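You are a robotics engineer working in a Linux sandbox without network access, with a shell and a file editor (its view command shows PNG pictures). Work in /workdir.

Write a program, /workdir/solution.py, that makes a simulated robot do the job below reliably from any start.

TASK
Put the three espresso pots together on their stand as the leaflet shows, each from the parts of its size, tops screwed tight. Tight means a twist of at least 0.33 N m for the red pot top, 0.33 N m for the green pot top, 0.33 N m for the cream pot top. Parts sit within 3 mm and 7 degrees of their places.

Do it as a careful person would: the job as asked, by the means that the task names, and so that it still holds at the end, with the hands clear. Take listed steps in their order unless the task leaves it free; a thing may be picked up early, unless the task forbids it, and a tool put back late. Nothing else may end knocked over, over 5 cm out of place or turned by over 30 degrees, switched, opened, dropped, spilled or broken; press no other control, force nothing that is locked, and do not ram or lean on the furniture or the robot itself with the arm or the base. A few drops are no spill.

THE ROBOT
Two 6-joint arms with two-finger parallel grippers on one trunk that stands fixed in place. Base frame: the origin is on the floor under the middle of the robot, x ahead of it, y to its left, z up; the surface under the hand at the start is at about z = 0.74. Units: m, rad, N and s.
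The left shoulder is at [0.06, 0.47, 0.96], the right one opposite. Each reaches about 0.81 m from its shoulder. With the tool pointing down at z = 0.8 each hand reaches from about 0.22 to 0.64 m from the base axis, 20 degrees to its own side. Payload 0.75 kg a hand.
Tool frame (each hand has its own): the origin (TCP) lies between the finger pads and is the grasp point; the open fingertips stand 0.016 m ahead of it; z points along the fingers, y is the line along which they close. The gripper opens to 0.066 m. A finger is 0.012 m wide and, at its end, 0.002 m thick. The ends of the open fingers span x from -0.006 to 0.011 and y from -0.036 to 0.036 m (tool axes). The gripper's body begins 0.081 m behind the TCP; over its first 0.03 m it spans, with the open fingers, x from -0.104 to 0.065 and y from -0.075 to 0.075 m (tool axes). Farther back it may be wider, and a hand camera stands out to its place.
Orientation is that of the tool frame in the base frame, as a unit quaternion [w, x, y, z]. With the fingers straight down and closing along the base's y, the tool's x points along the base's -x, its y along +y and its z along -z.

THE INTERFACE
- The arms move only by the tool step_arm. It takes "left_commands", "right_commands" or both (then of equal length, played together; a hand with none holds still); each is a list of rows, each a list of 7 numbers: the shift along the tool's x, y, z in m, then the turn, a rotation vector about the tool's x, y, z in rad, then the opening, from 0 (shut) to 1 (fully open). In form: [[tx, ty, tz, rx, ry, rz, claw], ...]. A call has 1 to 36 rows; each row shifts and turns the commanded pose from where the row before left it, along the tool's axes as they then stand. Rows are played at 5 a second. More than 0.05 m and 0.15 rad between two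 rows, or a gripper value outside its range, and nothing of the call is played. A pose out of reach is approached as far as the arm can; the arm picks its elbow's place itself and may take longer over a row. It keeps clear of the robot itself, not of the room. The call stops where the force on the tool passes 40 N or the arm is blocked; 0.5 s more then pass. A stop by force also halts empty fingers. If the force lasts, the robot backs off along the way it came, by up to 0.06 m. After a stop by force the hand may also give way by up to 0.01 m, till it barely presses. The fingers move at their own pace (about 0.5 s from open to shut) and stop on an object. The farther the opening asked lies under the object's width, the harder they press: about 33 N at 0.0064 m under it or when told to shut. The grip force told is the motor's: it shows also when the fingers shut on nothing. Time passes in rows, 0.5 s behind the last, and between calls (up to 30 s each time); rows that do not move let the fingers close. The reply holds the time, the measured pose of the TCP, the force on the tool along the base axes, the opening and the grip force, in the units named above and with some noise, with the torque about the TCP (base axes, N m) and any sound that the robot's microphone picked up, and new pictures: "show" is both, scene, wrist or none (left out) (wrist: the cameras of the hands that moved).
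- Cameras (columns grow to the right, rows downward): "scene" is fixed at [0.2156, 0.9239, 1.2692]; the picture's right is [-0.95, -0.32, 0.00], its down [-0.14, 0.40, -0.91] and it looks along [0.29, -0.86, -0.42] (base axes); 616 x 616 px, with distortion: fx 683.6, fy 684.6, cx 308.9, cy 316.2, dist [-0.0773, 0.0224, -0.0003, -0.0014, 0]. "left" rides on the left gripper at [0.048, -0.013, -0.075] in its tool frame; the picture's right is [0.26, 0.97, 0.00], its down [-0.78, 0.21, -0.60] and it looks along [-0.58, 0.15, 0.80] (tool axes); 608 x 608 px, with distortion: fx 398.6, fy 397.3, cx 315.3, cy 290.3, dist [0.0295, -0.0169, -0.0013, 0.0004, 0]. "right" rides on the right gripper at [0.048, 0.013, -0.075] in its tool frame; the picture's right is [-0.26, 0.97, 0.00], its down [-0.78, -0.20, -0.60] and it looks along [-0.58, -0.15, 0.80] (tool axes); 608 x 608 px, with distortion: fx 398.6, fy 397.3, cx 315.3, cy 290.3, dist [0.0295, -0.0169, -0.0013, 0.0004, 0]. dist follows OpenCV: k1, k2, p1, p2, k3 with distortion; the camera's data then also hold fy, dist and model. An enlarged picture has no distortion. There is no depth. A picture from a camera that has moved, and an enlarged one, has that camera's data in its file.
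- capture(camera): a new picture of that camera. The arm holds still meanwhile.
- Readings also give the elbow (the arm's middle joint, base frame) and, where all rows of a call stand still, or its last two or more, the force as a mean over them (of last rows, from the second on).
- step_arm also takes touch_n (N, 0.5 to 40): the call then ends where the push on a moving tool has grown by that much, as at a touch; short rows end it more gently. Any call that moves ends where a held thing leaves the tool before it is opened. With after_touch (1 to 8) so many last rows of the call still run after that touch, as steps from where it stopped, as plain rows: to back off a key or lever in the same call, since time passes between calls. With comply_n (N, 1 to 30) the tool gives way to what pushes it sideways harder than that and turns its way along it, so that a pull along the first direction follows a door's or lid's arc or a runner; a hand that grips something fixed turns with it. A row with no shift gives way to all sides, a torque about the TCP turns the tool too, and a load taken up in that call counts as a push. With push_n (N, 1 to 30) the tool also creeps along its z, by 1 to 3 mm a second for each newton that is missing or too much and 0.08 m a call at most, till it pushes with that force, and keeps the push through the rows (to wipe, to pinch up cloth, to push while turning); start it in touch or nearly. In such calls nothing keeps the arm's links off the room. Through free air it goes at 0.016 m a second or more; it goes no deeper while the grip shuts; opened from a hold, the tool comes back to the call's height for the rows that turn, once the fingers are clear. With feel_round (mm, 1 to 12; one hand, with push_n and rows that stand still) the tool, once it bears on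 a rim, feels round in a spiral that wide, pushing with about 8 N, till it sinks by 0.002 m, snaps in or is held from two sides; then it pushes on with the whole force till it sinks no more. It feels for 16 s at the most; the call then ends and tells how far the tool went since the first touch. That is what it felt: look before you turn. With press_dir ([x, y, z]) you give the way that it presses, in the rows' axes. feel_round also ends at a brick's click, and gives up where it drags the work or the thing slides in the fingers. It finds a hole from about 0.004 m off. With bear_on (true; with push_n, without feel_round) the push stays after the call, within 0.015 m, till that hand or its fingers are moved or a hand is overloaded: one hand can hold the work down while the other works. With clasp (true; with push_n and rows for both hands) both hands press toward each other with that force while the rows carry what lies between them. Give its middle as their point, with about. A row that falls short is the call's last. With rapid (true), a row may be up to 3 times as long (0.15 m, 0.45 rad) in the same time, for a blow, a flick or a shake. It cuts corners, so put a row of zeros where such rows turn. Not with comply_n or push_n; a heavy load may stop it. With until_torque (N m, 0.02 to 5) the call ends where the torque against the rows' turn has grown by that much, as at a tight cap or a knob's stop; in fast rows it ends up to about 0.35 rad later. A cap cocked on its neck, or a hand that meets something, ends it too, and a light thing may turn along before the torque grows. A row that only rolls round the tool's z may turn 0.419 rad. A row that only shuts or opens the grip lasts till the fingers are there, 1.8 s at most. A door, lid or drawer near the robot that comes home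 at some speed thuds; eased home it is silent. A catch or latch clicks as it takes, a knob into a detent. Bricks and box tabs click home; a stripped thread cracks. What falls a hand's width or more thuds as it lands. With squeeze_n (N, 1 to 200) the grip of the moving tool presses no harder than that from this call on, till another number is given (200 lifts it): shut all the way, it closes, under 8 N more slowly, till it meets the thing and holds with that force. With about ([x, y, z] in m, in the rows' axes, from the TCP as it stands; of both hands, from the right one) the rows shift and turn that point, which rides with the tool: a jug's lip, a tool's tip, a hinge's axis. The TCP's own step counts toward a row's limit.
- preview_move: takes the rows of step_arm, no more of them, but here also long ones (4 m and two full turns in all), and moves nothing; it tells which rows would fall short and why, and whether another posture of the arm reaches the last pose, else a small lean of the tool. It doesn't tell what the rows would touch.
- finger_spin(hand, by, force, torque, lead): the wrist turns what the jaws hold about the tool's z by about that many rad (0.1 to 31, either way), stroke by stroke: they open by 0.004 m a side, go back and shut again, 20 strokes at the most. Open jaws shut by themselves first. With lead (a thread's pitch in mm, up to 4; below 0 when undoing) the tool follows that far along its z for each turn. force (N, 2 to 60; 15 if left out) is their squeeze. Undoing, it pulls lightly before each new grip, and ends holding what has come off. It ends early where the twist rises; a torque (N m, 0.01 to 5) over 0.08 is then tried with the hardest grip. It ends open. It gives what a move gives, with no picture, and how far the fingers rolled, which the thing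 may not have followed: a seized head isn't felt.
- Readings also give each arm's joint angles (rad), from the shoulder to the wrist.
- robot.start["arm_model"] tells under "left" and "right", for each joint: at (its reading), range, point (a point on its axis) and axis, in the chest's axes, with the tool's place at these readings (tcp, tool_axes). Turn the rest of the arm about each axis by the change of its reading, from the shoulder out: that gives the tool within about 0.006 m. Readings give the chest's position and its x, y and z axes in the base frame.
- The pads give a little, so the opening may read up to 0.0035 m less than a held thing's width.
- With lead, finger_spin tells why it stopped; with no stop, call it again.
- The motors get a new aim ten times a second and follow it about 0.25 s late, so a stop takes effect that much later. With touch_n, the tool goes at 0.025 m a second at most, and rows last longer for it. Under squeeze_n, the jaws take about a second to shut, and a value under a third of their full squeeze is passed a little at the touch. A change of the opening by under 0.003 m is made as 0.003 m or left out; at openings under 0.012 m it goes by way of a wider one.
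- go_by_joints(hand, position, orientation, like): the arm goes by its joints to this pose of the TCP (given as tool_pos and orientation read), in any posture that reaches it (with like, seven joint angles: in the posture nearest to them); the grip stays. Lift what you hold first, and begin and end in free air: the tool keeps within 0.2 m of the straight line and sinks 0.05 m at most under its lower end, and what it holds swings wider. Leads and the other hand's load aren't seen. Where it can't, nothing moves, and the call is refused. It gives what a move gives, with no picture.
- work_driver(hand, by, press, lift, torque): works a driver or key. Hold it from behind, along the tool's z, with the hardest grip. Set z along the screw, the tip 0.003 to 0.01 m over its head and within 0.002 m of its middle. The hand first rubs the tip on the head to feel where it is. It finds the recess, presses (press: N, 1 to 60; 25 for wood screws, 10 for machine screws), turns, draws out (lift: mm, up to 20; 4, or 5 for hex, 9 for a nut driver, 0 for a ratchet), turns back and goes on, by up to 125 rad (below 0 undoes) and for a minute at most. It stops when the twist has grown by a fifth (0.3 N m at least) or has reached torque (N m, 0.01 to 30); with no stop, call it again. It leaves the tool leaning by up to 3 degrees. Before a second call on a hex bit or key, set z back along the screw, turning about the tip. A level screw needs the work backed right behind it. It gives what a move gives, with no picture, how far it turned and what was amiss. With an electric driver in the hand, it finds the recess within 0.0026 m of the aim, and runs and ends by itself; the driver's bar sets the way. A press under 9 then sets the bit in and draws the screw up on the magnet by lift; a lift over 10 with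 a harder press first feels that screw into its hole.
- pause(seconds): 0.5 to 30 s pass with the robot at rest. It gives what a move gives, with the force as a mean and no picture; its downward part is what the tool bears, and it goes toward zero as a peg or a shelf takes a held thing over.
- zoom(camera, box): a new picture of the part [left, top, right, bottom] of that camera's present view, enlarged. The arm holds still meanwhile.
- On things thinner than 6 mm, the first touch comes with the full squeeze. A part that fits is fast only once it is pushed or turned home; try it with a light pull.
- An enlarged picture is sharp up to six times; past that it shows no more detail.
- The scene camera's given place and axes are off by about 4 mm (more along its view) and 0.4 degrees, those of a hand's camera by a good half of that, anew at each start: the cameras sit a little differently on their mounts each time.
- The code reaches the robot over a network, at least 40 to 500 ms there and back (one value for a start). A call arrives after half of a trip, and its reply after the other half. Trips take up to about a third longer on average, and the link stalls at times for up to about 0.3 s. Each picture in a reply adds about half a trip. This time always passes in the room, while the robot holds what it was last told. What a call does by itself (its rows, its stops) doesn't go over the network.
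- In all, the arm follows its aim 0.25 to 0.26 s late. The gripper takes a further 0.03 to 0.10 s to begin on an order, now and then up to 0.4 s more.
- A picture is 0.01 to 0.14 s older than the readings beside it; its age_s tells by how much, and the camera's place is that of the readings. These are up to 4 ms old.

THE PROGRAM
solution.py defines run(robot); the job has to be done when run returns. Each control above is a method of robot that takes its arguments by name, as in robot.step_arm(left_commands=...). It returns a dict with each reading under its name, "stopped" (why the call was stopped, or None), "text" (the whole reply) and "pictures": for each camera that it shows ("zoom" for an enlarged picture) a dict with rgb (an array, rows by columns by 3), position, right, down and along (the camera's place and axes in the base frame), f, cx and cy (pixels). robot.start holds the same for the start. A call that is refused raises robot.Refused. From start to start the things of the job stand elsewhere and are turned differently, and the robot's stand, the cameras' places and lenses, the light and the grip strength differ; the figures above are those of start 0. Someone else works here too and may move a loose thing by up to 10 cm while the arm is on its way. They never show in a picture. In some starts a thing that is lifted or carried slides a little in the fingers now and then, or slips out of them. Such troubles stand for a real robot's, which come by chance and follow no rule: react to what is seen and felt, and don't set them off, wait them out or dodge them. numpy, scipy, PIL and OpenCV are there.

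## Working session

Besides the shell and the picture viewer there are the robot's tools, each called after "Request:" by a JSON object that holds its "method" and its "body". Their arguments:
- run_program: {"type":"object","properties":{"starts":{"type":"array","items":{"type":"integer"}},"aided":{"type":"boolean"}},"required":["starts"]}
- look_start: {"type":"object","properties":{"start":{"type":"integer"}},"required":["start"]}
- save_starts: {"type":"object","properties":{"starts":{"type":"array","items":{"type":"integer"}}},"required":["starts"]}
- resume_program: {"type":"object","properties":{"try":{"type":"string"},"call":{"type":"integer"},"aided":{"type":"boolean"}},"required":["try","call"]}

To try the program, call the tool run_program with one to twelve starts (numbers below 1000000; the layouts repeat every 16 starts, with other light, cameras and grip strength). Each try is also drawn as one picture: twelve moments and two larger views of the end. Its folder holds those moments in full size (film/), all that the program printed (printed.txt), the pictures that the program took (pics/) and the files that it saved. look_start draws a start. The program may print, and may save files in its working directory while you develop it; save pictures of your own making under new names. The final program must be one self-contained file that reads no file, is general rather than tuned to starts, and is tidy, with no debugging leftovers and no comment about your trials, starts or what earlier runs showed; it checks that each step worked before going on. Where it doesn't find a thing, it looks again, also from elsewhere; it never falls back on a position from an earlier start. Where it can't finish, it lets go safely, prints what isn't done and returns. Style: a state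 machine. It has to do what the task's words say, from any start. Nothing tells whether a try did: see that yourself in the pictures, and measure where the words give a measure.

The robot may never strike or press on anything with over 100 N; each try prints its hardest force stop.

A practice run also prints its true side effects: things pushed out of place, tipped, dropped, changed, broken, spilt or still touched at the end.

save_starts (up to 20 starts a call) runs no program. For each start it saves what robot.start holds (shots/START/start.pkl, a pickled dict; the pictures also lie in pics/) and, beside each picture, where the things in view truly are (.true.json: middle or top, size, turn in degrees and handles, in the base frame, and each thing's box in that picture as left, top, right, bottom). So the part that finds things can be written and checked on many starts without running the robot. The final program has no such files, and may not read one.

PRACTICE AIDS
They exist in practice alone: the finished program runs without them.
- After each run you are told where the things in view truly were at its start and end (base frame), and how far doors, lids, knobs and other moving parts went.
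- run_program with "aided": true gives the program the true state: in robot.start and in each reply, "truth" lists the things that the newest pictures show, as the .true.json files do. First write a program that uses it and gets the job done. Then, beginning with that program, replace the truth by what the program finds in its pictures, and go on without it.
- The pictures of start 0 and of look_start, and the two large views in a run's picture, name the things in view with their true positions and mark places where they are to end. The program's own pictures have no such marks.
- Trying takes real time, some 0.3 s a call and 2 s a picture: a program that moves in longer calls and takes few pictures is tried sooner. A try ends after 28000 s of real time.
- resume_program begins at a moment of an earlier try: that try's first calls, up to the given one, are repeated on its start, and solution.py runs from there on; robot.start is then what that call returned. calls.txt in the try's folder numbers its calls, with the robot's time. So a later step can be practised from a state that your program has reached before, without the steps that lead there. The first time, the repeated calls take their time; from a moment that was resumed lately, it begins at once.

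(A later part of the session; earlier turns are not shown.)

```bash
cd /workdir; cat runs/044_start35/dev.txt | cut -c1-260; ls runs/044_start35 | head -50; cat e_hook.py
```

```text
start open 38.0 31.8 [-12.3, 8.6, 5.3] [557.6, 59.5, 865.1]
wide open 38.2 0.0 [-8.6, 4.6, 5.6] [558.3, 58.8, 865.1]
shut open 38.0 32.6 [-3.9, 3.1, 6.0] [558.4, 58.8, 865.2]
fwd open 37.5 31.2 [-16.0, 13.5, 8.6] [559.7, 56.6, 864.9]
back open 37.5 30.8 [15.7, -9.3, -4.3] [558.6, 57.7, 865.1]
upright open 37.3 30.0 [-4.8, 3.9, 4.9] [558.9, 56.9, 866.4]
back open 37.3 29.8 [18.8, -12.2, -5.0] [557.7, 58.6, 865.1]
flat open 36.8 28.5 [13.1, -8.3, -4.5] [557.9, 60.0, 870.0]
back open 36.8 28.8 [-13.8, 8.7, 4.5] [558.3, 58.0, 870.9]
calls.txt
dev.txt
film
film.png
lag.jsonl
log.jsonl
p0762_left.pkl
pics
printed.txt
solution.py
z0761_scene.png

RESUME='043_start35/ck0652_stroke.pkl'
def HOOK(job):
    robot,hand,top=job.robot,job.hand,job.part
    G={g[0]:g for g in map(_json.loads,open('/workdir/runs/043_start35/lag.jsonl'))}
    robot.n=760; hand.aim=np.array(G[760][5]); hand.rising=np.array(G[760][7]); hand.read(robot.start); hand.open_to(0.0205)
    robot.scene=_pickle.load(open('/workdir/runs/043_start35/scene.pkl','rb'))
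    def st(t): say(t,'open',mm(hand.opening),hand.reply['left_grasp_force'],hand.reply['left_force'],mm(hand.pose()[:3,3]))
    st('start'); scenezoom(robot,top.pose[:3,3]+[0,0,0.06],0.06); hand.look()
    p0=hand.pose(); tip=shift(*Fingers.TIP)
    hand.grip(0.046,rest=1); st('wide'); hand.grip(0.0205,rest=2); st('shut')
    for nm,p in (('fwd',p0@shift(z=0.006)),('back',p0),('upright',p0@tip@turn(Y,0.12)@inverse(tip)),('back',p0),('flat',p0@tip@turn(Y,-0.2)@inverse(tip)),('back',p0)):
        if hand.opening<0.03: break
        try: hand.glide(p,speed=0.3,rest=2)
        except Trouble as t: say(t)
        st(nm)
    return True
```

```bash
cd /workdir; cat src/10_base.py src/20_arm.py
```

```text
import itertools
from collections import namedtuple

import cv2
import numpy as np
from scipy import fft, special
from scipy.spatial.transform import Rotation

MM = 0.001
DEG = np.pi / 180
X, Y, Z = 0, 1, 2
TABLE = 0.74
BOARD = TABLE + 8 * MM


class Trouble(Exception):
    """A step did not have the outcome that it should have."""


# ---------------------------------------------------------------- geometry

def turn(axis, angle):
    """Pose (4 x 4) turned about a coordinate axis; an array of angles gives an array of poses."""
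    angle = np.asarray(angle, float)
    pose = np.zeros(angle.shape + (4, 4)) + np.eye(4)
    i, j = (axis + 1) % 3, (axis + 2) % 3
    pose[..., i, i] = pose[..., j, j] = np.cos(angle)
    pose[..., j, i] = np.sin(angle)
    pose[..., i, j] = -np.sin(angle)
    return pose


def shift(x=0.0, y=0.0, z=0.0):
    pose = np.eye(4)
    pose[:3, 3] = x, y, z
    return pose


def nudged(pose, step):
    """The pose shifted by step[:3] and turned about its own origin by step[3:], in the outer axes."""
    result = pose.copy()
    result[:3, 3] += step[:3]
    result[:3, :3] = cv2.Rodrigues(np.array(step[3:6], float))[0] @ pose[:3, :3]
    return result


def between(first, second):
    """The step that nudges the first pose into the second."""
    twist = Rotation.from_matrix(second[:3, :3] @ first[:3, :3].T).as_rotvec()
    return np.r_[second[:3, 3] - first[:3, 3], twist]


def inverse(pose):
    return np.linalg.inv(pose)


def apply(pose, points):
    return np.asarray(points) @ np.swapaxes(pose[..., :3, :3], -1, -2) + (
        pose[..., None, :3, 3] if pose.ndim > 2 else pose[:3, 3])


def length(vectors):
    return np.linalg.norm(vectors, axis=-1)


def unit(vectors):
    return vectors / (length(vectors)[..., None] + 1e-12)


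def wrapped(angle, period=2 * np.pi):
    return (angle + period / 2) % period - period / 2


def tilt_of(pose):
    return np.arccos(np.clip(pose[2, 2], -1, 1))


def lying(pose):
    return tilt_of(pose) > 45 * DEG


def yaw_of(pose):
    return np.arctan2(pose[1, 0] - pose[0, 1], pose[0, 0] + pose[1, 1])


def tool_down(heading, lean=0.0):
    """Tool pose with the fingers down, leant toward the heading and closing across it."""
    return turn(Z, heading) @ turn(Y, np.pi - lean)


# ---------------------------------------------------------------- the arms

UPPER_ARM, FOREARM, HAND, ELBOW_BEND = 0.3059, 0.3001, 0.1998, 0.196
FULL_OPENING = 66 * MM
REAL_JOINTS = [0, 1, 3, 4, 5, 6]
JOINT_RANGE = np.array([[-3.0, -1.7, 0.5, -2.95, 0.17, -3.0], [3.0, 1.205, 3.0, 2.95, 2.14, 3.0]])
LAG = np.array([[-2, 0, -7, -1, -5, -2], [2, 6, 1, 1, -1, 2]]) * 1e-3
SHOULDER_LAG_PER_LEVER = np.array([-0.09, -0.025])
STIFFNESS = np.array([170, 275, 280, 75, 75, 14.0])
STEP_DOUBT = np.array([1.2, 1.5, 2.5, 2, 2.5, 3]) * 1e-3
REVERSAL_DOUBT = np.array([1.6, 9, 4, 2.2, 3.2, 3.5]) * 1e-3


class Arm:
    """Kinematics of one arm, and moves that allow for the sag and friction of its soft joints.

    Joint vectors are as the motors read them. Poses are true ones: they include the joint
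    offsets, the flex and the base's misplacement that the calibration has found.
    """

    def __init__(self, robot, side):
        self.robot, self.side = robot, side
        self.mirror = -1 if side == "left" else 1
        self.signs = np.array([self.mirror, 1, 1, self.mirror, 1, self.mirror])
        start = robot.start
        self.shoulder = np.add(start["arm_model"][side]["point"][1], start["chest position"])
        self.offsets, self.flex, self.base = np.zeros(6), np.zeros(6), np.eye(4)
        self.trim = np.zeros(6)
        self.rising = np.ones(6, bool)
        self.claw = 1.0
        self.read(start)
        self.aim = self.q.copy()
        tool = self.frames(self.q)[5]
        self.mount = inverse(tool) @ camera_pose(start["pictures"][side])

    def frames(self, q):
        """The frame of each joint; the last is the tool's."""
        q = np.asarray(q)
        waist = shift(*self.shoulder) @ turn(Z, q[..., 0])
        upper = waist @ turn(Y, q[..., 1] + ELBOW_BEND)
        fore = upper @ shift(z=UPPER_ARM) @ turn(Y, q[..., 2] - ELBOW_BEND)
        roll = fore @ shift(z=FOREARM) @ turn(Z, q[..., 3])
        wrist = roll @ turn(Y, q[..., 4])
        return waist, upper, fore, roll, wrist, wrist @ shift(z=HAND) @ turn(Z, q[..., 5])

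    def jacobian(self, q, point=(0, 0, 0)):
        """Motion of a point of the tool, and the tool's turn, per radian of each joint."""
        frames = self.frames(q)
        tip = (frames[5] @ shift(*point))[..., :3, 3]
        axes = np.stack([f[..., :3, k] for f, k in zip(frames, (Z, Y, Y, Z, Y, Z))], -2)
        levers = tip[..., None, :] - np.stack([f[..., :3, 3] for f in frames], -2)
        return np.swapaxes(np.concatenate([np.cross(axes, levers), axes], -1), -1, -2)

    def levers(self, q):
        return -self.jacobian(q)[..., 2, :]

    def pose(self, q=None):
        q = self.q if q is None else q
        return self.base @ self.frames(q + self.offsets + self.flex * self.levers(q))[5]

    def solve(self, pose):
        """Joint angles of an ideal arm for a tool pose; NaN where it is out of reach."""
        wrist = pose[..., :3, 3] - HAND * pose[..., :3, 2] - self.shoulder
        waist = np.arctan2(wrist[..., 1], wrist[..., 0])
        out, up = np.hypot(wrist[..., 0], wrist[..., 1]), wrist[..., 2]
        cosine = (out ** 2 + up ** 2 - UPPER_ARM ** 2 - FOREARM ** 2) / (2 * UPPER_ARM * FOREARM)
        bend = np.arccos(np.where(np.abs(cosine) < 1, cosine, np.nan))
        upper = np.arctan2(out, up) - np.arctan2(FOREARM * np.sin(bend), UPPER_ARM + FOREARM * np.cos(bend))
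        m = turn(Y, -upper - bend) @ turn(Z, -waist) @ pose
        return np.stack([waist, upper - ELBOW_BEND, bend + ELBOW_BEND,
                         np.arctan2(m[..., 1, 2], m[..., 0, 2]), np.arccos(np.clip(m[..., 2, 2], -1, 1)),
                         np.arctan2(m[..., 2, 1], -m[..., 2, 0])], -1)

    def joints(self, pose):
        """The readings at which the tool truly has this pose."""
        q = self.solve(inverse(self.base) @ pose) - self.offsets
        return q - self.flex * self.levers(q)

    def margin(self, q):
        """How far joint vectors stay within the usable range; negative if they do not."""
        return np.nan_to_num(np.minimum(q - JOINT_RANGE[0], JOINT_RANGE[1] - q).min(-1), nan=-1.0)

    def read(self, reply):
        """Takes in the readings of a reply; the finely given TCP refines the coarse joint angles."""
        q = np.array(reply[self.side + "_joint angles"])[REAL_JOINTS] * self.signs
        slope = self.jacobian(q)[:3]
        miss = reply[self.side + "_tool_pos"] - self.frames(q)[5][:3, 3]
        self.q = q + slope.T @ np.linalg.solve(slope @ slope.T + 0.03 * np.eye(3), miss)
        self.opening = reply[self.side + "_opening"]
        self.reply = reply
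        return reply

    def lag(self, q, rising):
        """How far the command has to lead the joints while each of them rises or falls."""
        lag = np.where(rising, LAG[1], LAG[0])
        lag[1] += SHOULDER_LAG_PER_LEVER[int(rising[1])] * self.levers(q)[1]
        return lag

    def at_ease(self):
        """The command that keeps the arm where it is without a push."""
        return self.q + (self.lag(self.q, np.ones(6, bool)) + self.lag(self.q, np.zeros(6, bool))) / 2

    def rows(self, aims, claw):
        """Rows for step_arm that take the commanded pose through these joint vectors."""
        rows = []
        poses = self.frames(np.vstack([self.aim, aims]))[5]
        for last, pose in zip(poses, poses[1:]):
            step = between(last, pose)
            count = int(max(length(step[:3]) / 0.049, length(step[3:]) / 0.148)) + 1
            for k in range(count):
                axes = nudged(last, step * k / count)[:3, :3]
                rows.append([*(step[:3] @ axes / count), *(step[3:] @ axes / count), claw])
        self.aim = np.array(aims[-1])
        return np.array(rows).tolist()

    def send(self, aims, **options):
        rows = self.rows(aims, self.claw)
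        for first in range(0, len(rows), 36):
            command = {self.side + "_commands": rows[first:first + 36]}
            reply = self.read(self.robot.step_arm(**command, **options))
            if reply["stopped"]:
                self.aim, self.trim, self.rising[1] = self.q.copy(), np.zeros(6), True
                raise Trouble(f"the {self.side} arm was stopped: {reply['stopped']}")
        return reply

    def synchronise(self):
        """Makes the commanded pose known again by sending the arm to where it already is."""
        self.aim = self.at_ease()
        pose = self.frames(self.aim)[5]
        x, y, z, w = Rotation.from_matrix(pose[:3, :3]).as_quat()
        self.read(self.robot.go_by_joints(hand=self.side, position=pose[:3, 3].tolist(), orientation=[w, x, y, z],
                                          like=self.reply[self.side + "_joint angles"]))

    def paced(self, path, speed):
        """One joint vector a row along the path, with a gentle start and end."""
        poses = self.frames(path)[5]
        turned = length(np.diff(poses[:, :3, :3], axis=0).reshape(-1, 9)) / np.sqrt(2)
        cost = np.max([length(np.diff(poses[:, :3, 3], axis=0)) / 0.04, turned / 0.125,
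                       np.abs(np.diff(path, axis=0)).max(1) / 0.2], axis=0) / speed
        cost = np.r_[0, np.cumsum(cost + 1e-9)]
        count = int(np.ceil(cost[-1] + 1.4))
        steps = np.minimum(np.minimum(np.arange(count), np.arange(count)[::-1]) + 1.0, 2.5)
        moments = np.cumsum(steps) / steps.sum() * cost[-1]
        return np.stack([np.interp(moments, cost, column) for column in path.T], 1)

    def order(self, q, point=(0, 0, 0), push=0):
        """The command that holds the arm at q while a point of the tool pushes down with so many newtons."""
        return q + self.lag(q, self.rising) + self.trim - push * self.jacobian(q, point)[Z] / STIFFNESS

    def follow(self, path, speed=1.0, rest=0, point=(0, 0, 0), push=0):
        """Moves along a path of joint vectors. After a rest in free air, the lag that is left trims the next move."""
        if self.margin(path[1:]).min() < -0.04:
            raise Trouble(f"a pose is out of the {self.side} arm's reach")
        points = self.paced(path, speed)
        aims = []
        for step, q in zip(np.diff(np.vstack([path[0], points]), axis=0), points):
            self.rising = np.where(np.abs(step) > 3e-4, step > 0, self.rising)
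            self.trim = self.trim * np.exp(-np.abs(step).max() / 0.2)
            aims.append(self.order(q, point, push))
        self.send(aims + aims[-1:] * rest)
        if rest and not push:
            self.learn_trim()

    def press(self, q, point, pushes, opening):
        """Stays at q, sets the fingers, and pushes down with each force in turn."""
        self.open_to(opening)
        self.send([self.order(q, point, push) for push in pushes])

    def learn_trim(self):
        self.trim = np.clip(self.aim - self.q - self.lag(self.q, self.rising), -0.025, 0.025)

    def straight(self, *poses):
        """Joint path along straight lines from the present pose through the poses."""
        corners = [self.pose(), *poses]
        return self.joints(np.array([corners[0]] + [
            nudged(a, between(a, b) * share) for a, b in zip(corners, corners[1:]) for share in np.linspace(0.1, 1, 10)]))

    def glide(self, *poses, **options):
        self.follow(self.straight(*poses), **options)

    def withdraw(self, step, speed=0.4):
        """Shifts the tool by a step, or as much of it as the arm can."""
        path = self.straight(shift(*step) @ self.pose())
        able = np.cumprod(self.margin(path[1:]) > -0.04).sum()
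        if able:
            self.follow(path[:able + 1], speed)

    def miss(self, pose, point):
        """The step that takes a point of the tool to where this pose has it."""
        return between(self.pose() @ shift(*point), pose @ shift(*point))

    def inch(self, step, point, scale):
        """A small step of a point of the tool, by the joints that are the least likely to stick or jump."""
        slope, wanted = self.jacobian(self.q, point) / scale[:, None], step / scale
        best, least = np.zeros(6), np.inf
        for chosen in map(np.array, itertools.product((False, True), repeat=6)):
            if chosen.any():
                change = np.zeros(6)
                change[chosen] = np.linalg.lstsq(slope[:, chosen], wanted, rcond=None)[0]
                doubt = np.where((change > 0) == self.rising, STEP_DOUBT, REVERSAL_DOUBT) + 0.1 * np.abs(change)
                cost = np.sum((wanted - slope @ change) ** 2) + 0.5 * np.sum((doubt * length(slope.T))[chosen] ** 2)
                if cost < least:
                    best, least = change, cost
        rising = np.where(best != 0, best > 0, self.rising)
        aim = self.aim + best + self.lag(self.q, rising) - self.lag(self.q, self.rising)
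        self.rising = rising
        self.send([aim])

    def settle(self, pose, point=(0, 0, 0), across=0.4 * MM, along=0.7 * MM, tries=8):
        """Inches through free air until a point of the tool is where this pose has it."""
        scale = np.array([across, across, along, 0.025, 0.025, 0.05])
        for left in range(tries, -1, -1):
            miss = self.miss(pose, point)
            close = max(length(miss[:2]) / across, *np.abs(miss / scale)[2:]) < 1
            if close or not left:
                self.learn_trim()
                return close
            self.inch(miss, point, scale)

    def sink(self, pose, point, stride=3 * MM):
        """Lowers a point of the tool straight toward its place until it is there or held up, and ends its push."""
        scale = np.array([0.4 * MM, 0.4 * MM, 1 * MM, 0.03, 0.03, 0.06])
        owed = 0.0
        while True:
            miss = self.miss(pose, point)
            if miss[Z] > -0.5 * MM or owed > (6.5 if miss[Z] < -2 * MM else 2.5) * MM:
                break
            step = min(stride, 1 * MM - miss[Z])
            self.inch(np.r_[miss[:2], -step, miss[3:]], point, scale)
            owed = max(0.0, 0.9 * owed + step - (self.miss(pose, point)[Z] - miss[Z]))
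        if owed > 1.5 * MM:
            self.send([self.at_ease()])

    def open_to(self, opening):
        """Sets the opening that the fingers take with the next move."""
        self.claw = float(np.clip(opening / FULL_OPENING, 0, 1))

    def grip(self, opening, rest=0, **options):
        self.open_to(opening)
        return self.send([self.aim] * (1 + rest), **options)


def camera_pose(picture):
    pose = shift(*picture["position"])
    pose[:3, :3] = Rotation.from_matrix(np.array([picture[k] for k in ("right", "down", "along")]).T).as_matrix()
    return pose
```

```bash
cd /workdir; cat src/30_vision.py src/40_shapes.py src/42_parts.py
```

```text
# ---------------------------------------------------------------- pictures and edge fitting

class View:
    """A picture with its camera's pose, and the part of it that the fingers cover."""

    def __init__(self, picture, pose):
        self.rgb, self.pose = picture["rgb"], pose
        self.focal = np.array([picture["f"], picture.get("fy", picture["f"])])
        self.centre = np.array([picture["cx"], picture["cy"]])
        self.distortion = np.array(picture.get("dist", np.zeros(5)), float)
        self.size = np.array(self.rgb.shape[1::-1])
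        self.image, self.blurs = cv2.GaussianBlur(self.rgb.astype(np.float32), (0, 0), 0.8), {}
        self.covered = np.zeros(self.rgb.shape[:2], np.uint8)

    @property
    def eye(self):
        return self.pose[:3, 3]

    def project(self, points):
        local = (np.asarray(points) - self.eye) @ self.pose[:3, :3]
        depth = np.maximum(local[..., 2], 5 * MM)
        x, y = local[..., 0] / depth, local[..., 1] / depth
        k1, k2, p1, p2, k3 = self.distortion
        r2 = np.minimum(x * x + y * y, 2.0)
        gain = 1 + r2 * (k1 + r2 * (k2 + r2 * k3))
        return np.stack([x * gain + 2 * p1 * x * y + p2 * (r2 + 2 * x * x),
                         y * gain + p1 * (r2 + 2 * y * y) + 2 * p2 * x * y], -1) * self.focal + self.centre

    def scale(self, point):
        """Pixels per metre at a point."""
        return self.focal[0] / max((point - self.eye) @ self.pose[:3, 2], 0.02)

    def blurred(self, width):
        level = max(0, round(np.log2(width)))
        if level not in self.blurs:
            self.blurs[level] = cv2.GaussianBlur(self.rgb, (0, 0), 0.6 * 2 ** level)
        return self.blurs[level]

    def cover(self, hulls):
        for hull in hulls:
            corners = np.clip(self.project(hull), -20000, 20000).astype(np.int32)
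            cv2.fillConvexPoly(self.covered, cv2.convexHull(corners), 1)

    def shows(self, pixels):
        inside = np.all((pixels > 3) & (pixels < self.size - 4), axis=-1)
        index = np.clip(pixels, 0, self.size - 1).astype(int)
        return inside & (self.covered[index[..., 1], index[..., 0]] == 0)

    def sample(self, pixels, image=None):
        grid = np.asarray(pixels, np.float32)
        grid = grid if grid.ndim == 3 else grid[None]
        values = cv2.remap(self.image if image is None else image, grid[..., 0], grid[..., 1], cv2.INTER_LINEAR,
                           borderMode=cv2.BORDER_REPLICATE).astype(np.float32)
        return values if np.ndim(pixels) == 3 else values[0]

    def find_edges(self, pixels, normals, signed, reach):
        """Offset along each normal to the likeliest edge within reach, and its strength."""
        steps = np.arange(-reach - 1.5, reach + 1.51, 0.5)
        line = pixels[:, None] + normals[:, None] * steps[:, None]
        side = normals[:, None, ::-1] * [1.5, -1.5]
        profile = sum(self.sample(line + k * side) for k in (-1, 0, 1)) / 3
        change = profile[:, 2:] - profile[:, :-2]
        slope = np.where(signed[:, None], change.mean(2), length(change) / np.sqrt(3))
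        middle, steps = slope[:, 1:-1], steps[2:-2]
        peak = (middle >= slope[:, :-2]) & (middle > slope[:, 2:]) & (middle > 1.0)
        merit = np.where(peak, np.abs(middle) ** 0.7 * np.exp(-0.5 * (1.3 * steps / reach) ** 2), 0)
        row, best = np.arange(len(pixels)), merit.argmax(1)
        a, b, c = (slope[row, best + k] for k in range(3))
        return steps[best] + 0.25 * (a - c) / np.minimum(a - 2 * b + c, -1e-6), np.where(merit.max(1) > 0, b, 0)


def hidden(points, eye, hiders):
    found = np.zeros(len(points), bool)
    for hider in hiders:
        back = inverse(hider.pose)
        found |= hider.shape.hides(apply(back, points), apply(back, eye), 1 * MM)
    return found


class Outline:
    """The edges of a shape that one view should show, as points with normals in the picture.

    A shape lists an edge point as nine numbers: its place, its tangent, and the direction
    of the brighter side (zero if that may be either).
    """

    def __init__(self, shape, pose, view, hiders=()):
        edges = shape.edges(apply(inverse(pose), view.eye))
        points = apply(pose, edges[:, :3])
        keep = view.shows(view.project(points))
        keep[keep] = ~hidden(points[keep], view.eye, hiders)
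        self.view, self.local = view, edges[keep, :3]
        self.pixels = view.project(points[keep])
        along, bright = (view.project(apply(pose, self.local + 1e-4 * edges[keep, k:k + 3])) - self.pixels
                         for k in (3, 6))
        self.normals = unit(along)[:, ::-1] * [1, -1]
        self.normals[(bright * self.normals).sum(1) < 0] *= -1
        self.signed = edges[keep, 6:].any(1)
        self.offsets, self.strengths = np.zeros((2, len(self.local)))

    def search(self, reach):
        if len(self.local):
            self.offsets, self.strengths = self.view.find_edges(self.pixels, self.normals, self.signed, reach)
        return self

    def misses(self, pose):
        """Distances in pixels from the edges found to the shape at this pose."""
        return ((self.view.project(apply(pose, self.local)) - self.pixels) * self.normals).sum(1) - self.offsets


def slid(shape, pose, views, reach, hiders=(), axes=np.eye(3)):
    """The pose slid along the first two axes to where the views show the shape's edges best, and that merit."""
    step = max(0.5 * MM, reach / 16, 1 / max(view.scale(pose[:3, 3]) for view in views))
    grid = np.array(list(itertools.product(np.arange(-reach, reach + step / 2, step), repeat=2)))
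    merit, count = np.zeros(len(grid)), 10
    for view in views:
        outline = Outline(shape, pose, view, hiders)
        if len(outline.local):
            points, width = apply(pose, outline.local), max(1.0, step * view.scale(pose[:3, 3]))
            slope = np.stack([view.project(points + MM * axes[:, k]) - outline.pixels for k in (X, Y)], 1) / MM
            pixels, across = outline.pixels[:, None] + grid @ slope, outline.normals[:, None] * width
            change = view.sample(pixels + across, view.blurred(width)) - view.sample(pixels - across, view.blurred(width))
            strength = np.where(outline.signed[:, None], change.mean(2), 0.8 * length(change) / np.sqrt(3))
            merit += np.tanh(strength / 25).sum(0)
            count += len(points)
    best = np.argmax(merit * (1 - 0.1 * (length(grid) / reach) ** 2))
    return shift(*(axes[:, :2] @ grid[best])) @ pose, merit[best] / count


class Fit:
    """Pose of a shape that best matches the edges in some views, held near a prior by its spread.

    The spread gives standard deviations of a step (shift, turn) in the given axes.
    """

    def __init__(self, shape, prior, spread, views, reaches, hiders=(), start=None, axes=np.eye(3)):
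        self.pose = prior if start is None else start
        stiffness = np.kron(np.eye(2), axes.T) / np.array(spread)[:, None]
        for reach in reaches:
            pixels = [max(1.5, reach * view.scale(self.pose[:3, 3])) for view in views]
            self.outlines = [Outline(shape, self.pose, v, hiders).search(p) for v, p in zip(views, pixels)]
            counts = [len(outline.local) for outline in self.outlines]
            soft = np.repeat(np.maximum(np.array(pixels) / 5, 0.5), counts)
            strengths = np.concatenate([outline.strengths for outline in self.outlines])
            trust = np.clip(strengths / 8, 0, 1) * 0.1 / soft ** 2
            slope = np.stack([self.misses(nudged(self.pose, step)) for step in np.eye(6) * 1e-6], 1)
            slope = (slope - self.misses(self.pose)[:, None]) / 1e-6
            for width in (4, 2, 1, 1):
                misses = self.misses(self.pose)
                weights = trust / (1 + (misses / soft / width) ** 2) ** 1.5
                self.information = slope.T @ (slope * weights[:, None])
                pull = slope.T @ (weights * misses) + stiffness.T @ stiffness @ between(prior, self.pose)
                self.pose = nudged(self.pose, -np.linalg.solve(self.information + stiffness.T @ stiffness, pull))
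        self.count = len(strengths)
        hits = np.clip(strengths / 5, 0, 1) * np.exp(-0.5 * (self.misses(self.pose) / (1.6 * soft)) ** 2)
        self.support = hits.sum() / (self.count + 10)

    def misses(self, pose):
        return np.concatenate([outline.misses(pose) for outline in self.outlines])


def line_edge(start, end, bright=(0, 0, 0), count=20):
    start, end = np.array(start, float), np.array(end, float)
    shares = (np.arange(count)[:, None] + 0.5) / count
    return np.hstack([start + shares * (end - start), np.tile([*unit(end - start), *bright], (count, 1))])


def ring_edge(radius, height, outward=0, upward=0, sides=0, count=60):
    """A level circle or polygon; the brighter side lies so far outward and upward of it."""
    angle = (np.arange(count) + 0.5) * 2 * np.pi / count
    facing = angle - wrapped(angle - np.pi / sides, 2 * np.pi / sides) if sides else angle
    radius = radius * np.cos(np.pi / sides) / np.cos(angle - facing) if sides else radius
    cos, sin, one = np.cos(facing), np.sin(facing), np.ones(count)
    return np.stack([radius * np.cos(angle), radius * np.sin(angle), height * one, -sin, cos, 0 * one,
                     outward * cos, outward * sin, upward * one], 1)


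# ---------------------------------------------------------------- shapes

class Fingers:
    """Both fingers at an opening, in the tool frame. Lengths of one finger are in mm from its inner face."""

    TIP = np.array([3.0, 0, 16]) * MM
    BLADE = [(-1.8, 0, 16), (7.8, 0, 16), (7.8, 2.2, 16), (-1.8, 2.2, 16),
             (-19, 4.7, -32), (-19, 23, -32), (22, 4.7, -32), (18, 23, -32)]
    KNUCKLE = [(x, y, z) for y in (6.5, 27) for x, z in ((-19, -32), (16, -32), (24, -42), (28, -54), (20, -70), (-27, -58))]

    def __init__(self, opening):
        self.opening = opening

    def both(self, points):
        points = np.array(points) * MM + [0, self.opening / 2, 0]
        return points, points * [1, -1, 1]

    def hulls(self, margin=0.7 * MM):
        return [hull + margin * np.sign(hull - hull.mean(0)) for hull in self.both(self.BLADE) + self.both(self.KNUCKLE)]

    def points(self):
        blade = np.linspace(self.BLADE[:4], np.array(self.BLADE)[[4, 6, 7, 5]], 5).reshape(-1, 3)
        return np.vstack(self.both(np.vstack([blade, self.KNUCKLE])))

    def edges(self, eye):
        corners = self.both([(4.7, 0, 16), (-0.7, 0, 16), (-2.6, 0.2, 13.7), (-18.3, 4.56, -30),
                             (8.42, 2.95, 14), (13.25, 13.42, -10)])
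        return np.vstack([edge for side, c in zip((1, -1), corners) for edge in (
            line_edge(c[0], c[1], (0, -side, 1), 10), line_edge(c[2], c[3], (-1, -side, 0), 30),
            line_edge(c[4], c[5], (0, side, 1), 30))])


class Body:
    """A shape at a pose."""

    def __init__(self, shape, pose):
        self.shape, self.pose = shape, pose


class Ring:
    """A ring seat of the stand; the origin lies on the deck in its middle."""

    TOP, WALL, BEVEL = 6 * MM, 4.5 * MM, 0.75 * MM

    def __init__(self, size):
        self.radius, self.height = (37.6 + 4 * size) * MM, 0.0

    def edges(self, eye):
        found = []
        for radius, facing in ((self.radius, 1), (self.radius - self.WALL, -1)):
            for height, upward in ((self.TOP - self.BEVEL, 1), (self.BEVEL, -1)):
                ring = ring_edge(radius, height, upward=upward)
                found.append(ring[facing * (unit(ring[:, :2]) * unit(eye - ring[:, :3])[:, :2]).sum(1) > 0.15])
        return np.vstack(found)


class Stand:
    """The board with its three ring seats; the origin lies under its middle."""

    HALF, DECK = np.array([125, 108.5]) * MM, 12 * MM
    RINGS = [Ring(size) for size in range(3)]
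    SEATS = np.array([(-72.0, -55.25, 12), (68.27, -53.25, 12), (0.17, 55.13, 12)]) * MM
    SPOTS = np.array([(-88, 70, 12), (88, 70, 12), (-3, -78, 12)]) * MM

    def edges(self, eye):
        found = [ring.edges(eye - seat) + np.r_[seat, np.zeros(6)] for ring, seat in zip(self.RINGS, self.SEATS)]
        corners = np.array([(1, 1), (-1, 1), (-1, -1), (1, -1)]) * (self.HALF - 0.6 * MM)
        for a, b in zip(corners, np.roll(corners, -1, 0)):
            outward = unit(a + b)
            if outward @ (eye[:2] - a) < 0:
                found.append(line_edge([*a, self.DECK], [*b, self.DECK], [*outward, 0], 40))
        return np.vstack(found)


class Leaflet:
    """The leaning card; the origin lies under the middle of its lower edge."""

    FACE = shift(z=4 * MM) @ turn(Y, 30 * DEG)
    HALF_WIDTH, HEIGHT = 211 * MM, 300 * MM
    CORNERS = apply(FACE, np.array([(0, 1, 1), (0, 1, 0), (0, -1, 0), (0, -1, 1)]) * [0, HALF_WIDTH, HEIGHT])

    def edges(self, eye):
        return np.vstack([line_edge(a, b, count=40) for a, b in zip(self.CORNERS, self.CORNERS[1:])])


class Lathe:
    """A part that is round or ten-sided about its z axis, with the origin under its middle.

    All is given in mm. slices: (height, inner radius, outer radius) from bottom to top;
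    faceted: the heights between which it is ten-sided; rims: (radius, height, outward, upward)
    as for ring_edge; flanks: (radius, height, radius, height, outward) of walls seen in outline;
    ribs: (radius, height, radius, height) of the edges between the ten sides.
    """

    def __init__(self, slices, rims, flanks=(), faceted=(0, 0), ribs=()):
        self.slices, self.faceted = np.array(slices) * MM, np.array(faceted) * MM
        self.rims, self.flanks = rims, flanks
        self.height, self.radius = self.slices[-1, 0], self.slices[:, 2].max()
        self.levels = np.unique(np.r_[self.slices[:, 0], np.arange(0, self.height, 4 * MM)])
        corners = turn(Z, np.arange(10) * np.pi / 5)[:, :3, :3] * MM
        self.rings = np.vstack(
            [ring_edge(r * MM, z * MM, outward, upward, 10 * self.is_faceted(z * MM)) for r, z, outward, upward in rims]
            + [line_edge(corner @ [r0, 0, z0], corner @ [r1, 0, z1], count=5) for r0, z0, r1, z1 in ribs for corner in corners])

    def is_faceted(self, height):
        return (height > self.faceted[0]) & (height < self.faceted[1])

    def walls(self, heights):
        return (np.interp(heights, self.slices[:, 0], self.slices[:, k]) for k in (1, 2))

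    def hides(self, points, eye, margin):
        """Which points have this part between them and the eye."""
        rise = (eye[2] - points[:, 2:]) + 1e-9
        share = (self.levels - points[:, 2:]) / rise
        x, y = (points[:, k:k + 1] + share * (eye[k] - points[:, k:k + 1]) for k in (X, Y))
        facet = np.cos(wrapped(np.arctan2(y, x) - np.pi / 10, np.pi / 5)) / np.cos(np.pi / 10)
        radius = np.hypot(x, y) * np.where(self.is_faceted(self.levels), facet, 1)
        inner, outer = self.walls(self.levels)
        passed = (share < 1) & (share * np.abs(rise) > 0.3 * MM)
        outside, within = passed & (radius > outer + margin), passed & (radius < inner - margin)
        starts_outside = np.hypot(points[:, 0], points[:, 1]) > np.mean([*self.walls(points[:, 2])], 0) + margin
        starts_outside &= points[:, 2] < self.height - 4 * MM
        return (passed & ~outside & ~within).any(1) | ((outside.any(1) | starts_outside) & within.any(1))

    def edges(self, eye):
        found = [self.rings]
        bearing, distance = np.arctan2(eye[1], eye[0]), np.hypot(eye[0], eye[1])
        for r0, z0, r1, z1, outward in self.flanks:
            cosine = (r0 * MM + (eye[2] - z0 * MM) * (r1 - r0) / (z1 - z0)) / (distance + 1e-9)
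            for angle in bearing + np.arccos(cosine) * np.array([1, -1]) if abs(cosine) < 1 else ():
                out = np.array([np.cos(angle), np.sin(angle), 0])
                found.append(line_edge((r0 * out + [0, 0, z0]) * MM, (r1 * out + [0, 0, z1]) * MM, outward * out, 10))
        found = np.vstack(found)
        return found[~self.hides(found[:, :3], eye, 0)]


# ---------------------------------------------------------------- the parts

SIZES = ("small", "medium", "large")
SPINS = np.arange(20) * np.pi / 10

# Colours, as the ranges of log(red / green) and log(blue / green).
METAL = (-0.04, 0.08), (-0.12, 0.04)
RED = (0.6, 5.0), (-0.8, 0.5)
GREEN = (-1.5, -0.25), (-0.6, -0.15)
CREAM = (0.0, 0.26), (-0.45, -0.06)
BROWN = (0.22, 0.45), (-0.7, -0.38)


class Part:
    """A thing on the table. Lengths in the class attributes are in mm.

    LIFTS: the heights over the table at which it may stand. TOPPLED: the tilts, in degrees, at which it may lie.
    LEAST: the support from which a fit counts as a find. PATCH: where its colour is taken, as shares
    of its first rim. SQUEEZE: the grip in N. ENTRY: the height over its place at which it is still free.
    """

    LIFTS, TOPPLED, LEAST, PATCH, COLOURS = (0, 4, 8, 12), (), 0.4, (0.4, 0.7), (METAL,) * 3
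    PLAY = 0.002, 0.0005, 0.002, 0.01, 0.15, 0.05
    STOP, level, bite, tight = -1, 0.0, 0.0, True
    RESTS_ON, SQUEEZE, ENTRY, PITCHES, AWKWARD, SPINS = None, 10, 8, np.arange(-16, 22) / 20, 1.0, SPINS

    def __init__(self, size):
        self.size, self.name = size, f"{SIZES[size]} {type(self).__name__.lower()}"
        self.pose, self.placed, self.setbacks = None, False, 0
        self.shape = self.held_shape = self.form(4 * size, 8 * size)
        self.middle = np.array([0, 0, self.shape.height * 0.7])

    def likeness(self, colours, pose):
        """How well some pixels agree with this part's colour, from 0 to 1. Metal on its side mirrors the table."""
        if self.COLOURS[self.size] == METAL and lying(pose):
            return 1.0
        red, green, blue = np.median(colours, 0) + 1
        hue, (low, high) = np.log([red / green, blue / green]), np.transpose(self.COLOURS[self.size])
        return np.exp(-0.5 * (length(hue - np.clip(hue, low, high)) / 0.08) ** 2)

    def oriented(self, pose, views):
        """The pose turned to agree with the views; most parts look the same all round."""
        return pose

    def patch(self):
        radius, height = self.shape.rims[0][:2]
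        return np.vstack([ring_edge(radius * share * MM, height * MM, count=16)[:, :3] for share in self.PATCH])

    def points(self):
        return np.vstack([ring_edge(radius, height, count=8)[:, :3] for height, _, radius in self.shape.slices])

    def levelled(self, pose):
        """The pose made upright about its first rim, if it nearly is."""
        rim = shift(z=self.shape.rims[0][1] * MM)
        return shift(*(pose @ rim)[:3, 3]) @ turn(Z, yaw_of(pose)) @ inverse(rim) if tilt_of(pose) < 4 * DEG else pose

    def over(self):
        """The height over a grasp at which the fingertips are clear of it."""
        return self.shape.radius + 10 * MM if lying(self.pose) else self.depth + self.bite + 7 * MM

    def hover(self):
        """The height over its place at which it is clear of what takes it."""
        return max(self.ENTRY * MM, -self.level) + 6 * MM

    def lowest(self, pose):
        """The height of its lowest point at a pose."""
        return pose[2, 3] + (self.shape.slices[:, 0] * pose[2, 2] - self.shape.slices[:, 2] * np.sin(tilt_of(pose))).min()

    def distance(self, points):
        """How far points are from the cylinder round it."""
        local = apply(inverse(self.pose), points)
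        return np.maximum(np.hypot(local[..., X], local[..., Y]) - self.shape.radius,
                          np.abs(local[..., Z] - self.shape.height / 2) - self.shape.height / 2)

    def restings(self):
        """Its poses when it has toppled onto the origin."""
        poses = [turn(Y, tilt * DEG) @ turn(Z, np.pi / 10) for tilt in self.TOPPLED]
        return [shift(*-apply(pose, self.middle)[:2], -self.lowest(pose)) @ pose for pose in poses]

    def clashes(self, pose, other):
        """Whether it would be in the other part's place at this pose."""
        apart = length((apply(pose, self.middle) - apply(other.pose, other.middle))[:2])
        return apart < 0.7 * (self.shape.radius + other.shape.radius) and {type(self), type(other)} != {Cup, Basket}

    def grasps(self, pitch):
        """Sets of like tool poses in the part's frame. The pads touch it at a depth under its top, a bite behind their tips."""
        pad = Fingers.TIP + [2 * MM * np.sin(2 * pitch), 0, -self.bite]
        return [turn(Z, SPINS) @ shift(z=self.shape.height - self.depth) @ tool_down(0, pitch) @ shift(*-pad)]


class Boiler(Part):
    TOPPLED, SQUEEZE, ENTRY = (101,), 20, 9

    def form(self, wider, taller):
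        neck, base, top = 22.65 + wider, 32 + wider, 50 + taller
        self.width, self.depth, self.bite = 2 * neck * MM, 2.5 * MM, 5.5 * MM
        return Lathe([(0, 0, base), (2.5, 0, base), (top - 14.1, neck - 4.4, neck + 1.5), (top - 14, neck - 4.4, neck + 2.4),
                      (top - 10.6, neck - 4.4, neck + 2.4), (top - 10.5, neck - 4.4, neck), (top, neck - 4.4, neck)],
                     [(neck - 4.4, top, 1, 0), (neck, top, 0, 0), (neck + 2.4, top - 10.6, 0, 0), (base, 2.5, 0, 0)],
                     faceted=(-1, top - 14.05), ribs=[(base + 0.05, 2.5, neck + 1.55, top - 14.1)])


class Basket(Part):
    LIFTS, TOPPLED, LEAST, SQUEEZE = (0, 8, 11), (66,), 0.4, 8
    STOP, RESTS_ON, PITCHES, AWKWARD = 8, Boiler, np.r_[np.arange(-18, 19) / 10, 0.85, 0.95], 0.7

    def form(self, wider, taller):
        flange, cup, top = 22 + wider, 17 + wider, 46 + taller
        floor, neck = top - 17 - wider / 2, top - 29 - wider * 0.75
        self.width, self.depth, self.bite = 2 * flange * MM, 4 * MM, 7 * MM
        self.level, self.ENTRY = (4.5 - top) * MM, 20 + wider / 2
        return Lathe([(0, 0, 4.5), (neck, 0, 4.5), (floor, 0, cup), (floor + 0.1, cup - 1.2, cup), (top - 4.6, cup - 1.2, cup),
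                      (top - 4.5, cup - 1.2, flange), (top - 3.5, cup - 1.2, flange), (top - 3.4, cup - 1.2, cup),
                      (top, cup - 1.2, cup)],
                     [(cup - 1.35, top, 1, 0), (flange - 0.15, top - 3.5, 0, 0), (cup - 0.15, floor, 0, 0)],
                     [(4.5, 0, 4.5, neck, 0), (4.5, neck, cup, floor, 0), (cup, floor, cup, top - 5, 0)])


class Gasket(Part):
    LIFTS, LEAST, PATCH = (0, 8, 15), 0.45, (0.91,)
    ENTRY, STOP, RESTS_ON, level, PLAY = 5.5, 5.5, Basket, -3.5 * MM, (0.003, 0.001, 0.003, 0.1, 0.1, 0.1)

    def __init__(self, size):
        """In the fingers it may be brighter or darker than what is behind it."""
        super().__init__(size)
        outer, inner = (rim[0] for rim in self.shape.rims)
        self.held_shape = Lathe([(0.7, inner, outer), (3.2, inner, outer)],
                                [(radius, z, 0, 0) for z in (3.2, 0.75) for radius in (outer, inner)])

    def form(self, wider, taller):
        outer = 22.5 + wider
        self.width, self.depth = 4.5 * MM, 2.7 * MM
        return Lathe([(0, outer - 4.5, outer), (3.5, outer - 4.5, outer)], [(outer, 3.3, -1, 0), (outer - 4.5, 3.3, 1, 0)])

    def grasps(self, pitch):
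        """It is taken by its wall, so that it stays round."""
        wall, height = self.shape.radius - self.width / 2, (0.8 + 3.5 * abs(np.sin(pitch))) * MM
        return [turn(Z, SPINS) @ shift(z=height) @ tool_down(0, pitch) @ shift(y=side * wall) @ shift(*-Fingers.TIP) for side in (1, -1)]


class Disc(Part):
    LIFTS, LEAST, SQUEEZE = (0, 8, 15), 0.55, 8
    ENTRY, STOP, RESTS_ON, level = 4.3, 4.3, Basket, -3 * MM

    def form(self, wider, taller):
        outer = 22.5 + wider
        self.width, self.depth, self.bite = 2 * outer * MM, 0.5 * MM, 3.3 * MM
        return Lathe([(0, 0, outer - 7.5), (2.9, 0, outer - 7.5), (3, 0, outer), (4, 0, outer)], [(outer - 0.45, 4, 0, 0)])


class Top(Part):
    """Its frame is turned so that the handle is at the middle of the last side."""

    TOPPLED, COLOURS, SQUEEZE, ENTRY = (86,), (RED, GREEN, CREAM), 200, 13
    RESTS_ON, PITCHES, AWKWARD, HANDLE = Boiler, np.arange(-8, 9) / 10, 2.0, -np.pi / 10
    PLAY = 0.002, 0.002, 0.002, 0.05, 0.05, 0.05

    def form(self, wider, taller):
        rim, waist, collar, top = 31.05 + wider, 24.5 + wider, 26.6 + wider, 63 + taller
        self.width, self.depth, self.slope = 2.6 * MM, 14 * MM, np.arctan2(rim - waist, top - 18)
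        self.level, self.span, self.tight = -3.5 * MM, (2 * rim - 26) * MM, False
        self.turned, self.twists = 0.0, []
        return Lathe([(0, 0, collar), (16, 0, collar), (17.9, 0, waist), (18, waist - 2.55, waist), (top, rim - 2.55, rim)],
                     [(rim, top, 0, 0), (rim - 2.55, top, 1, 0), (collar, 0.5, 0, 0), (waist + 0.05, 18.4, 0, 0)],
                     faceted=(17.5, top + 1), ribs=[(waist + 0.1, 18.5, rim + 0.05, top)])

    def grasps(self, pitch):
        """It is too wide for the gripper, and is taken by a side that has neither handle nor spout."""
        wall = (self.shape.radius - self.width / 2) * np.cos(np.pi / 10) - self.depth * np.tan(self.slope)
        sides = turn(Z, self.HANDLE + np.array([1, 2, 3, 4, 6, 7, 8, 9]) * np.pi / 5)
        return [sides @ shift(wall, 0, self.shape.height - self.depth) @ turn(Y, self.slope) @ turn(Z, way * np.pi / 2)
                @ shift(x=8 * MM * np.sin(pitch)) @ tool_down(0, pitch) @ shift(*-Fingers.TIP) for way in (1, -1)]

    def oriented(self, pose, views):
        """The pose turned by whole sides, so that the handle is where the views show a dark grey stripe."""
        poses, score = pose @ turn(Z, SPINS[::2]), np.r_[0.1, np.zeros(9)]
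        stripes = [(self.shape.radius + out * MM, side * MM, self.shape.height - 7 * MM)
                   for side in (-10, 0, 10) for out in (8, 12, 16, 20)]
        for view in views:
            pixels = view.project(apply(poses @ turn(Z, self.HANDLE), stripes))
            left, middle, right = np.log(view.sample(pixels) + 8).reshape(10, 3, 4, 3).swapaxes(0, 1)
            darker = np.clip(np.minimum(left.max(-1), right.max(-1)) - middle.max(-1), -0.1, 0.6)
            score += ((darker * (np.ptp(middle, axis=-1) < 0.35) - 0.1) * view.shows(pixels)[:, 4:8]).mean(1)
        return poses[score.argmax()]

    def distance(self, points):
        handle = apply(self.pose @ turn(Z, self.HANDLE), [self.shape.radius + 12 * MM, 0, self.shape.height - 15 * MM])
        return np.minimum(super().distance(points), length(points - handle) - 20 * MM)

    def rises(self):
        """By how much the twist of each stroke lay over that of the first, free-running ones."""
        return np.array(self.twists) - (np.median(self.twists[:5]) if self.twists else 0)

    @staticmethod
    def hub(lean):
        """The point of the tool that stays in the middle of the rim while the spread fingers turn the top."""
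        return np.array([2 + 12 * lean, 0, 0]) * MM

    def spread(self, way, shares):
        """The tool poses at these shares (from 1 to -1) of a stroke."""
        rim = shift(*apply(self.pose, [0, 0, self.shape.height]))
        return rim @ tool_down(way.heading + way.half * np.asarray(shares), way.lean) @ shift(*-self.hub(way.lean))


class Lid(Part):
    LIFTS, LEAST, PATCH, COLOURS, SQUEEZE = (0, 4, 8), 0.45, (0.55, 0.8), (RED, GREEN, CREAM), 20
    RESTS_ON, level, SPINS, ENTRY = Top, -6 * MM, SPINS[::2], 9

    def form(self, wider, taller):
        rim = 31 + wider
        self.width, self.depth, self.bite = 15 * MM, 4 * MM, 7 * MM
        return Lathe([(0, 0, rim - 4.5), (5.9, 0, rim - 4.5), (6, 0, rim), (8.1, 0, rim), (17, 0, 5.5), (31.2, 0, 7.6), (33, 0, 4)],
                     [(rim, 8.1, 0, 0), (7.6, 31.2, 1, 0)], [(5.5, 18, 7.6, 31.2, 1)], faceted=(5.95, 15))


class Cup(Part):
    """A holder on the tray: no part of a pot, but in the way."""

    LIFTS, LEAST, COLOURS = (8,), 0.5, (BROWN,) * 3

    def form(self, wider, taller):
        outer, top = 19.2 + wider, 27 + taller
        return Lathe([(0, outer - 4, outer), (top, outer - 4, outer)],
                     [(outer - 4, top, 1, 0), (outer, top, 0, 0), (outer, 0.3, 0, 0)], [(outer, 0, outer, top, 0)])


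STEPS = Boiler, Basket, Gasket, Disc, Top, Lid
```

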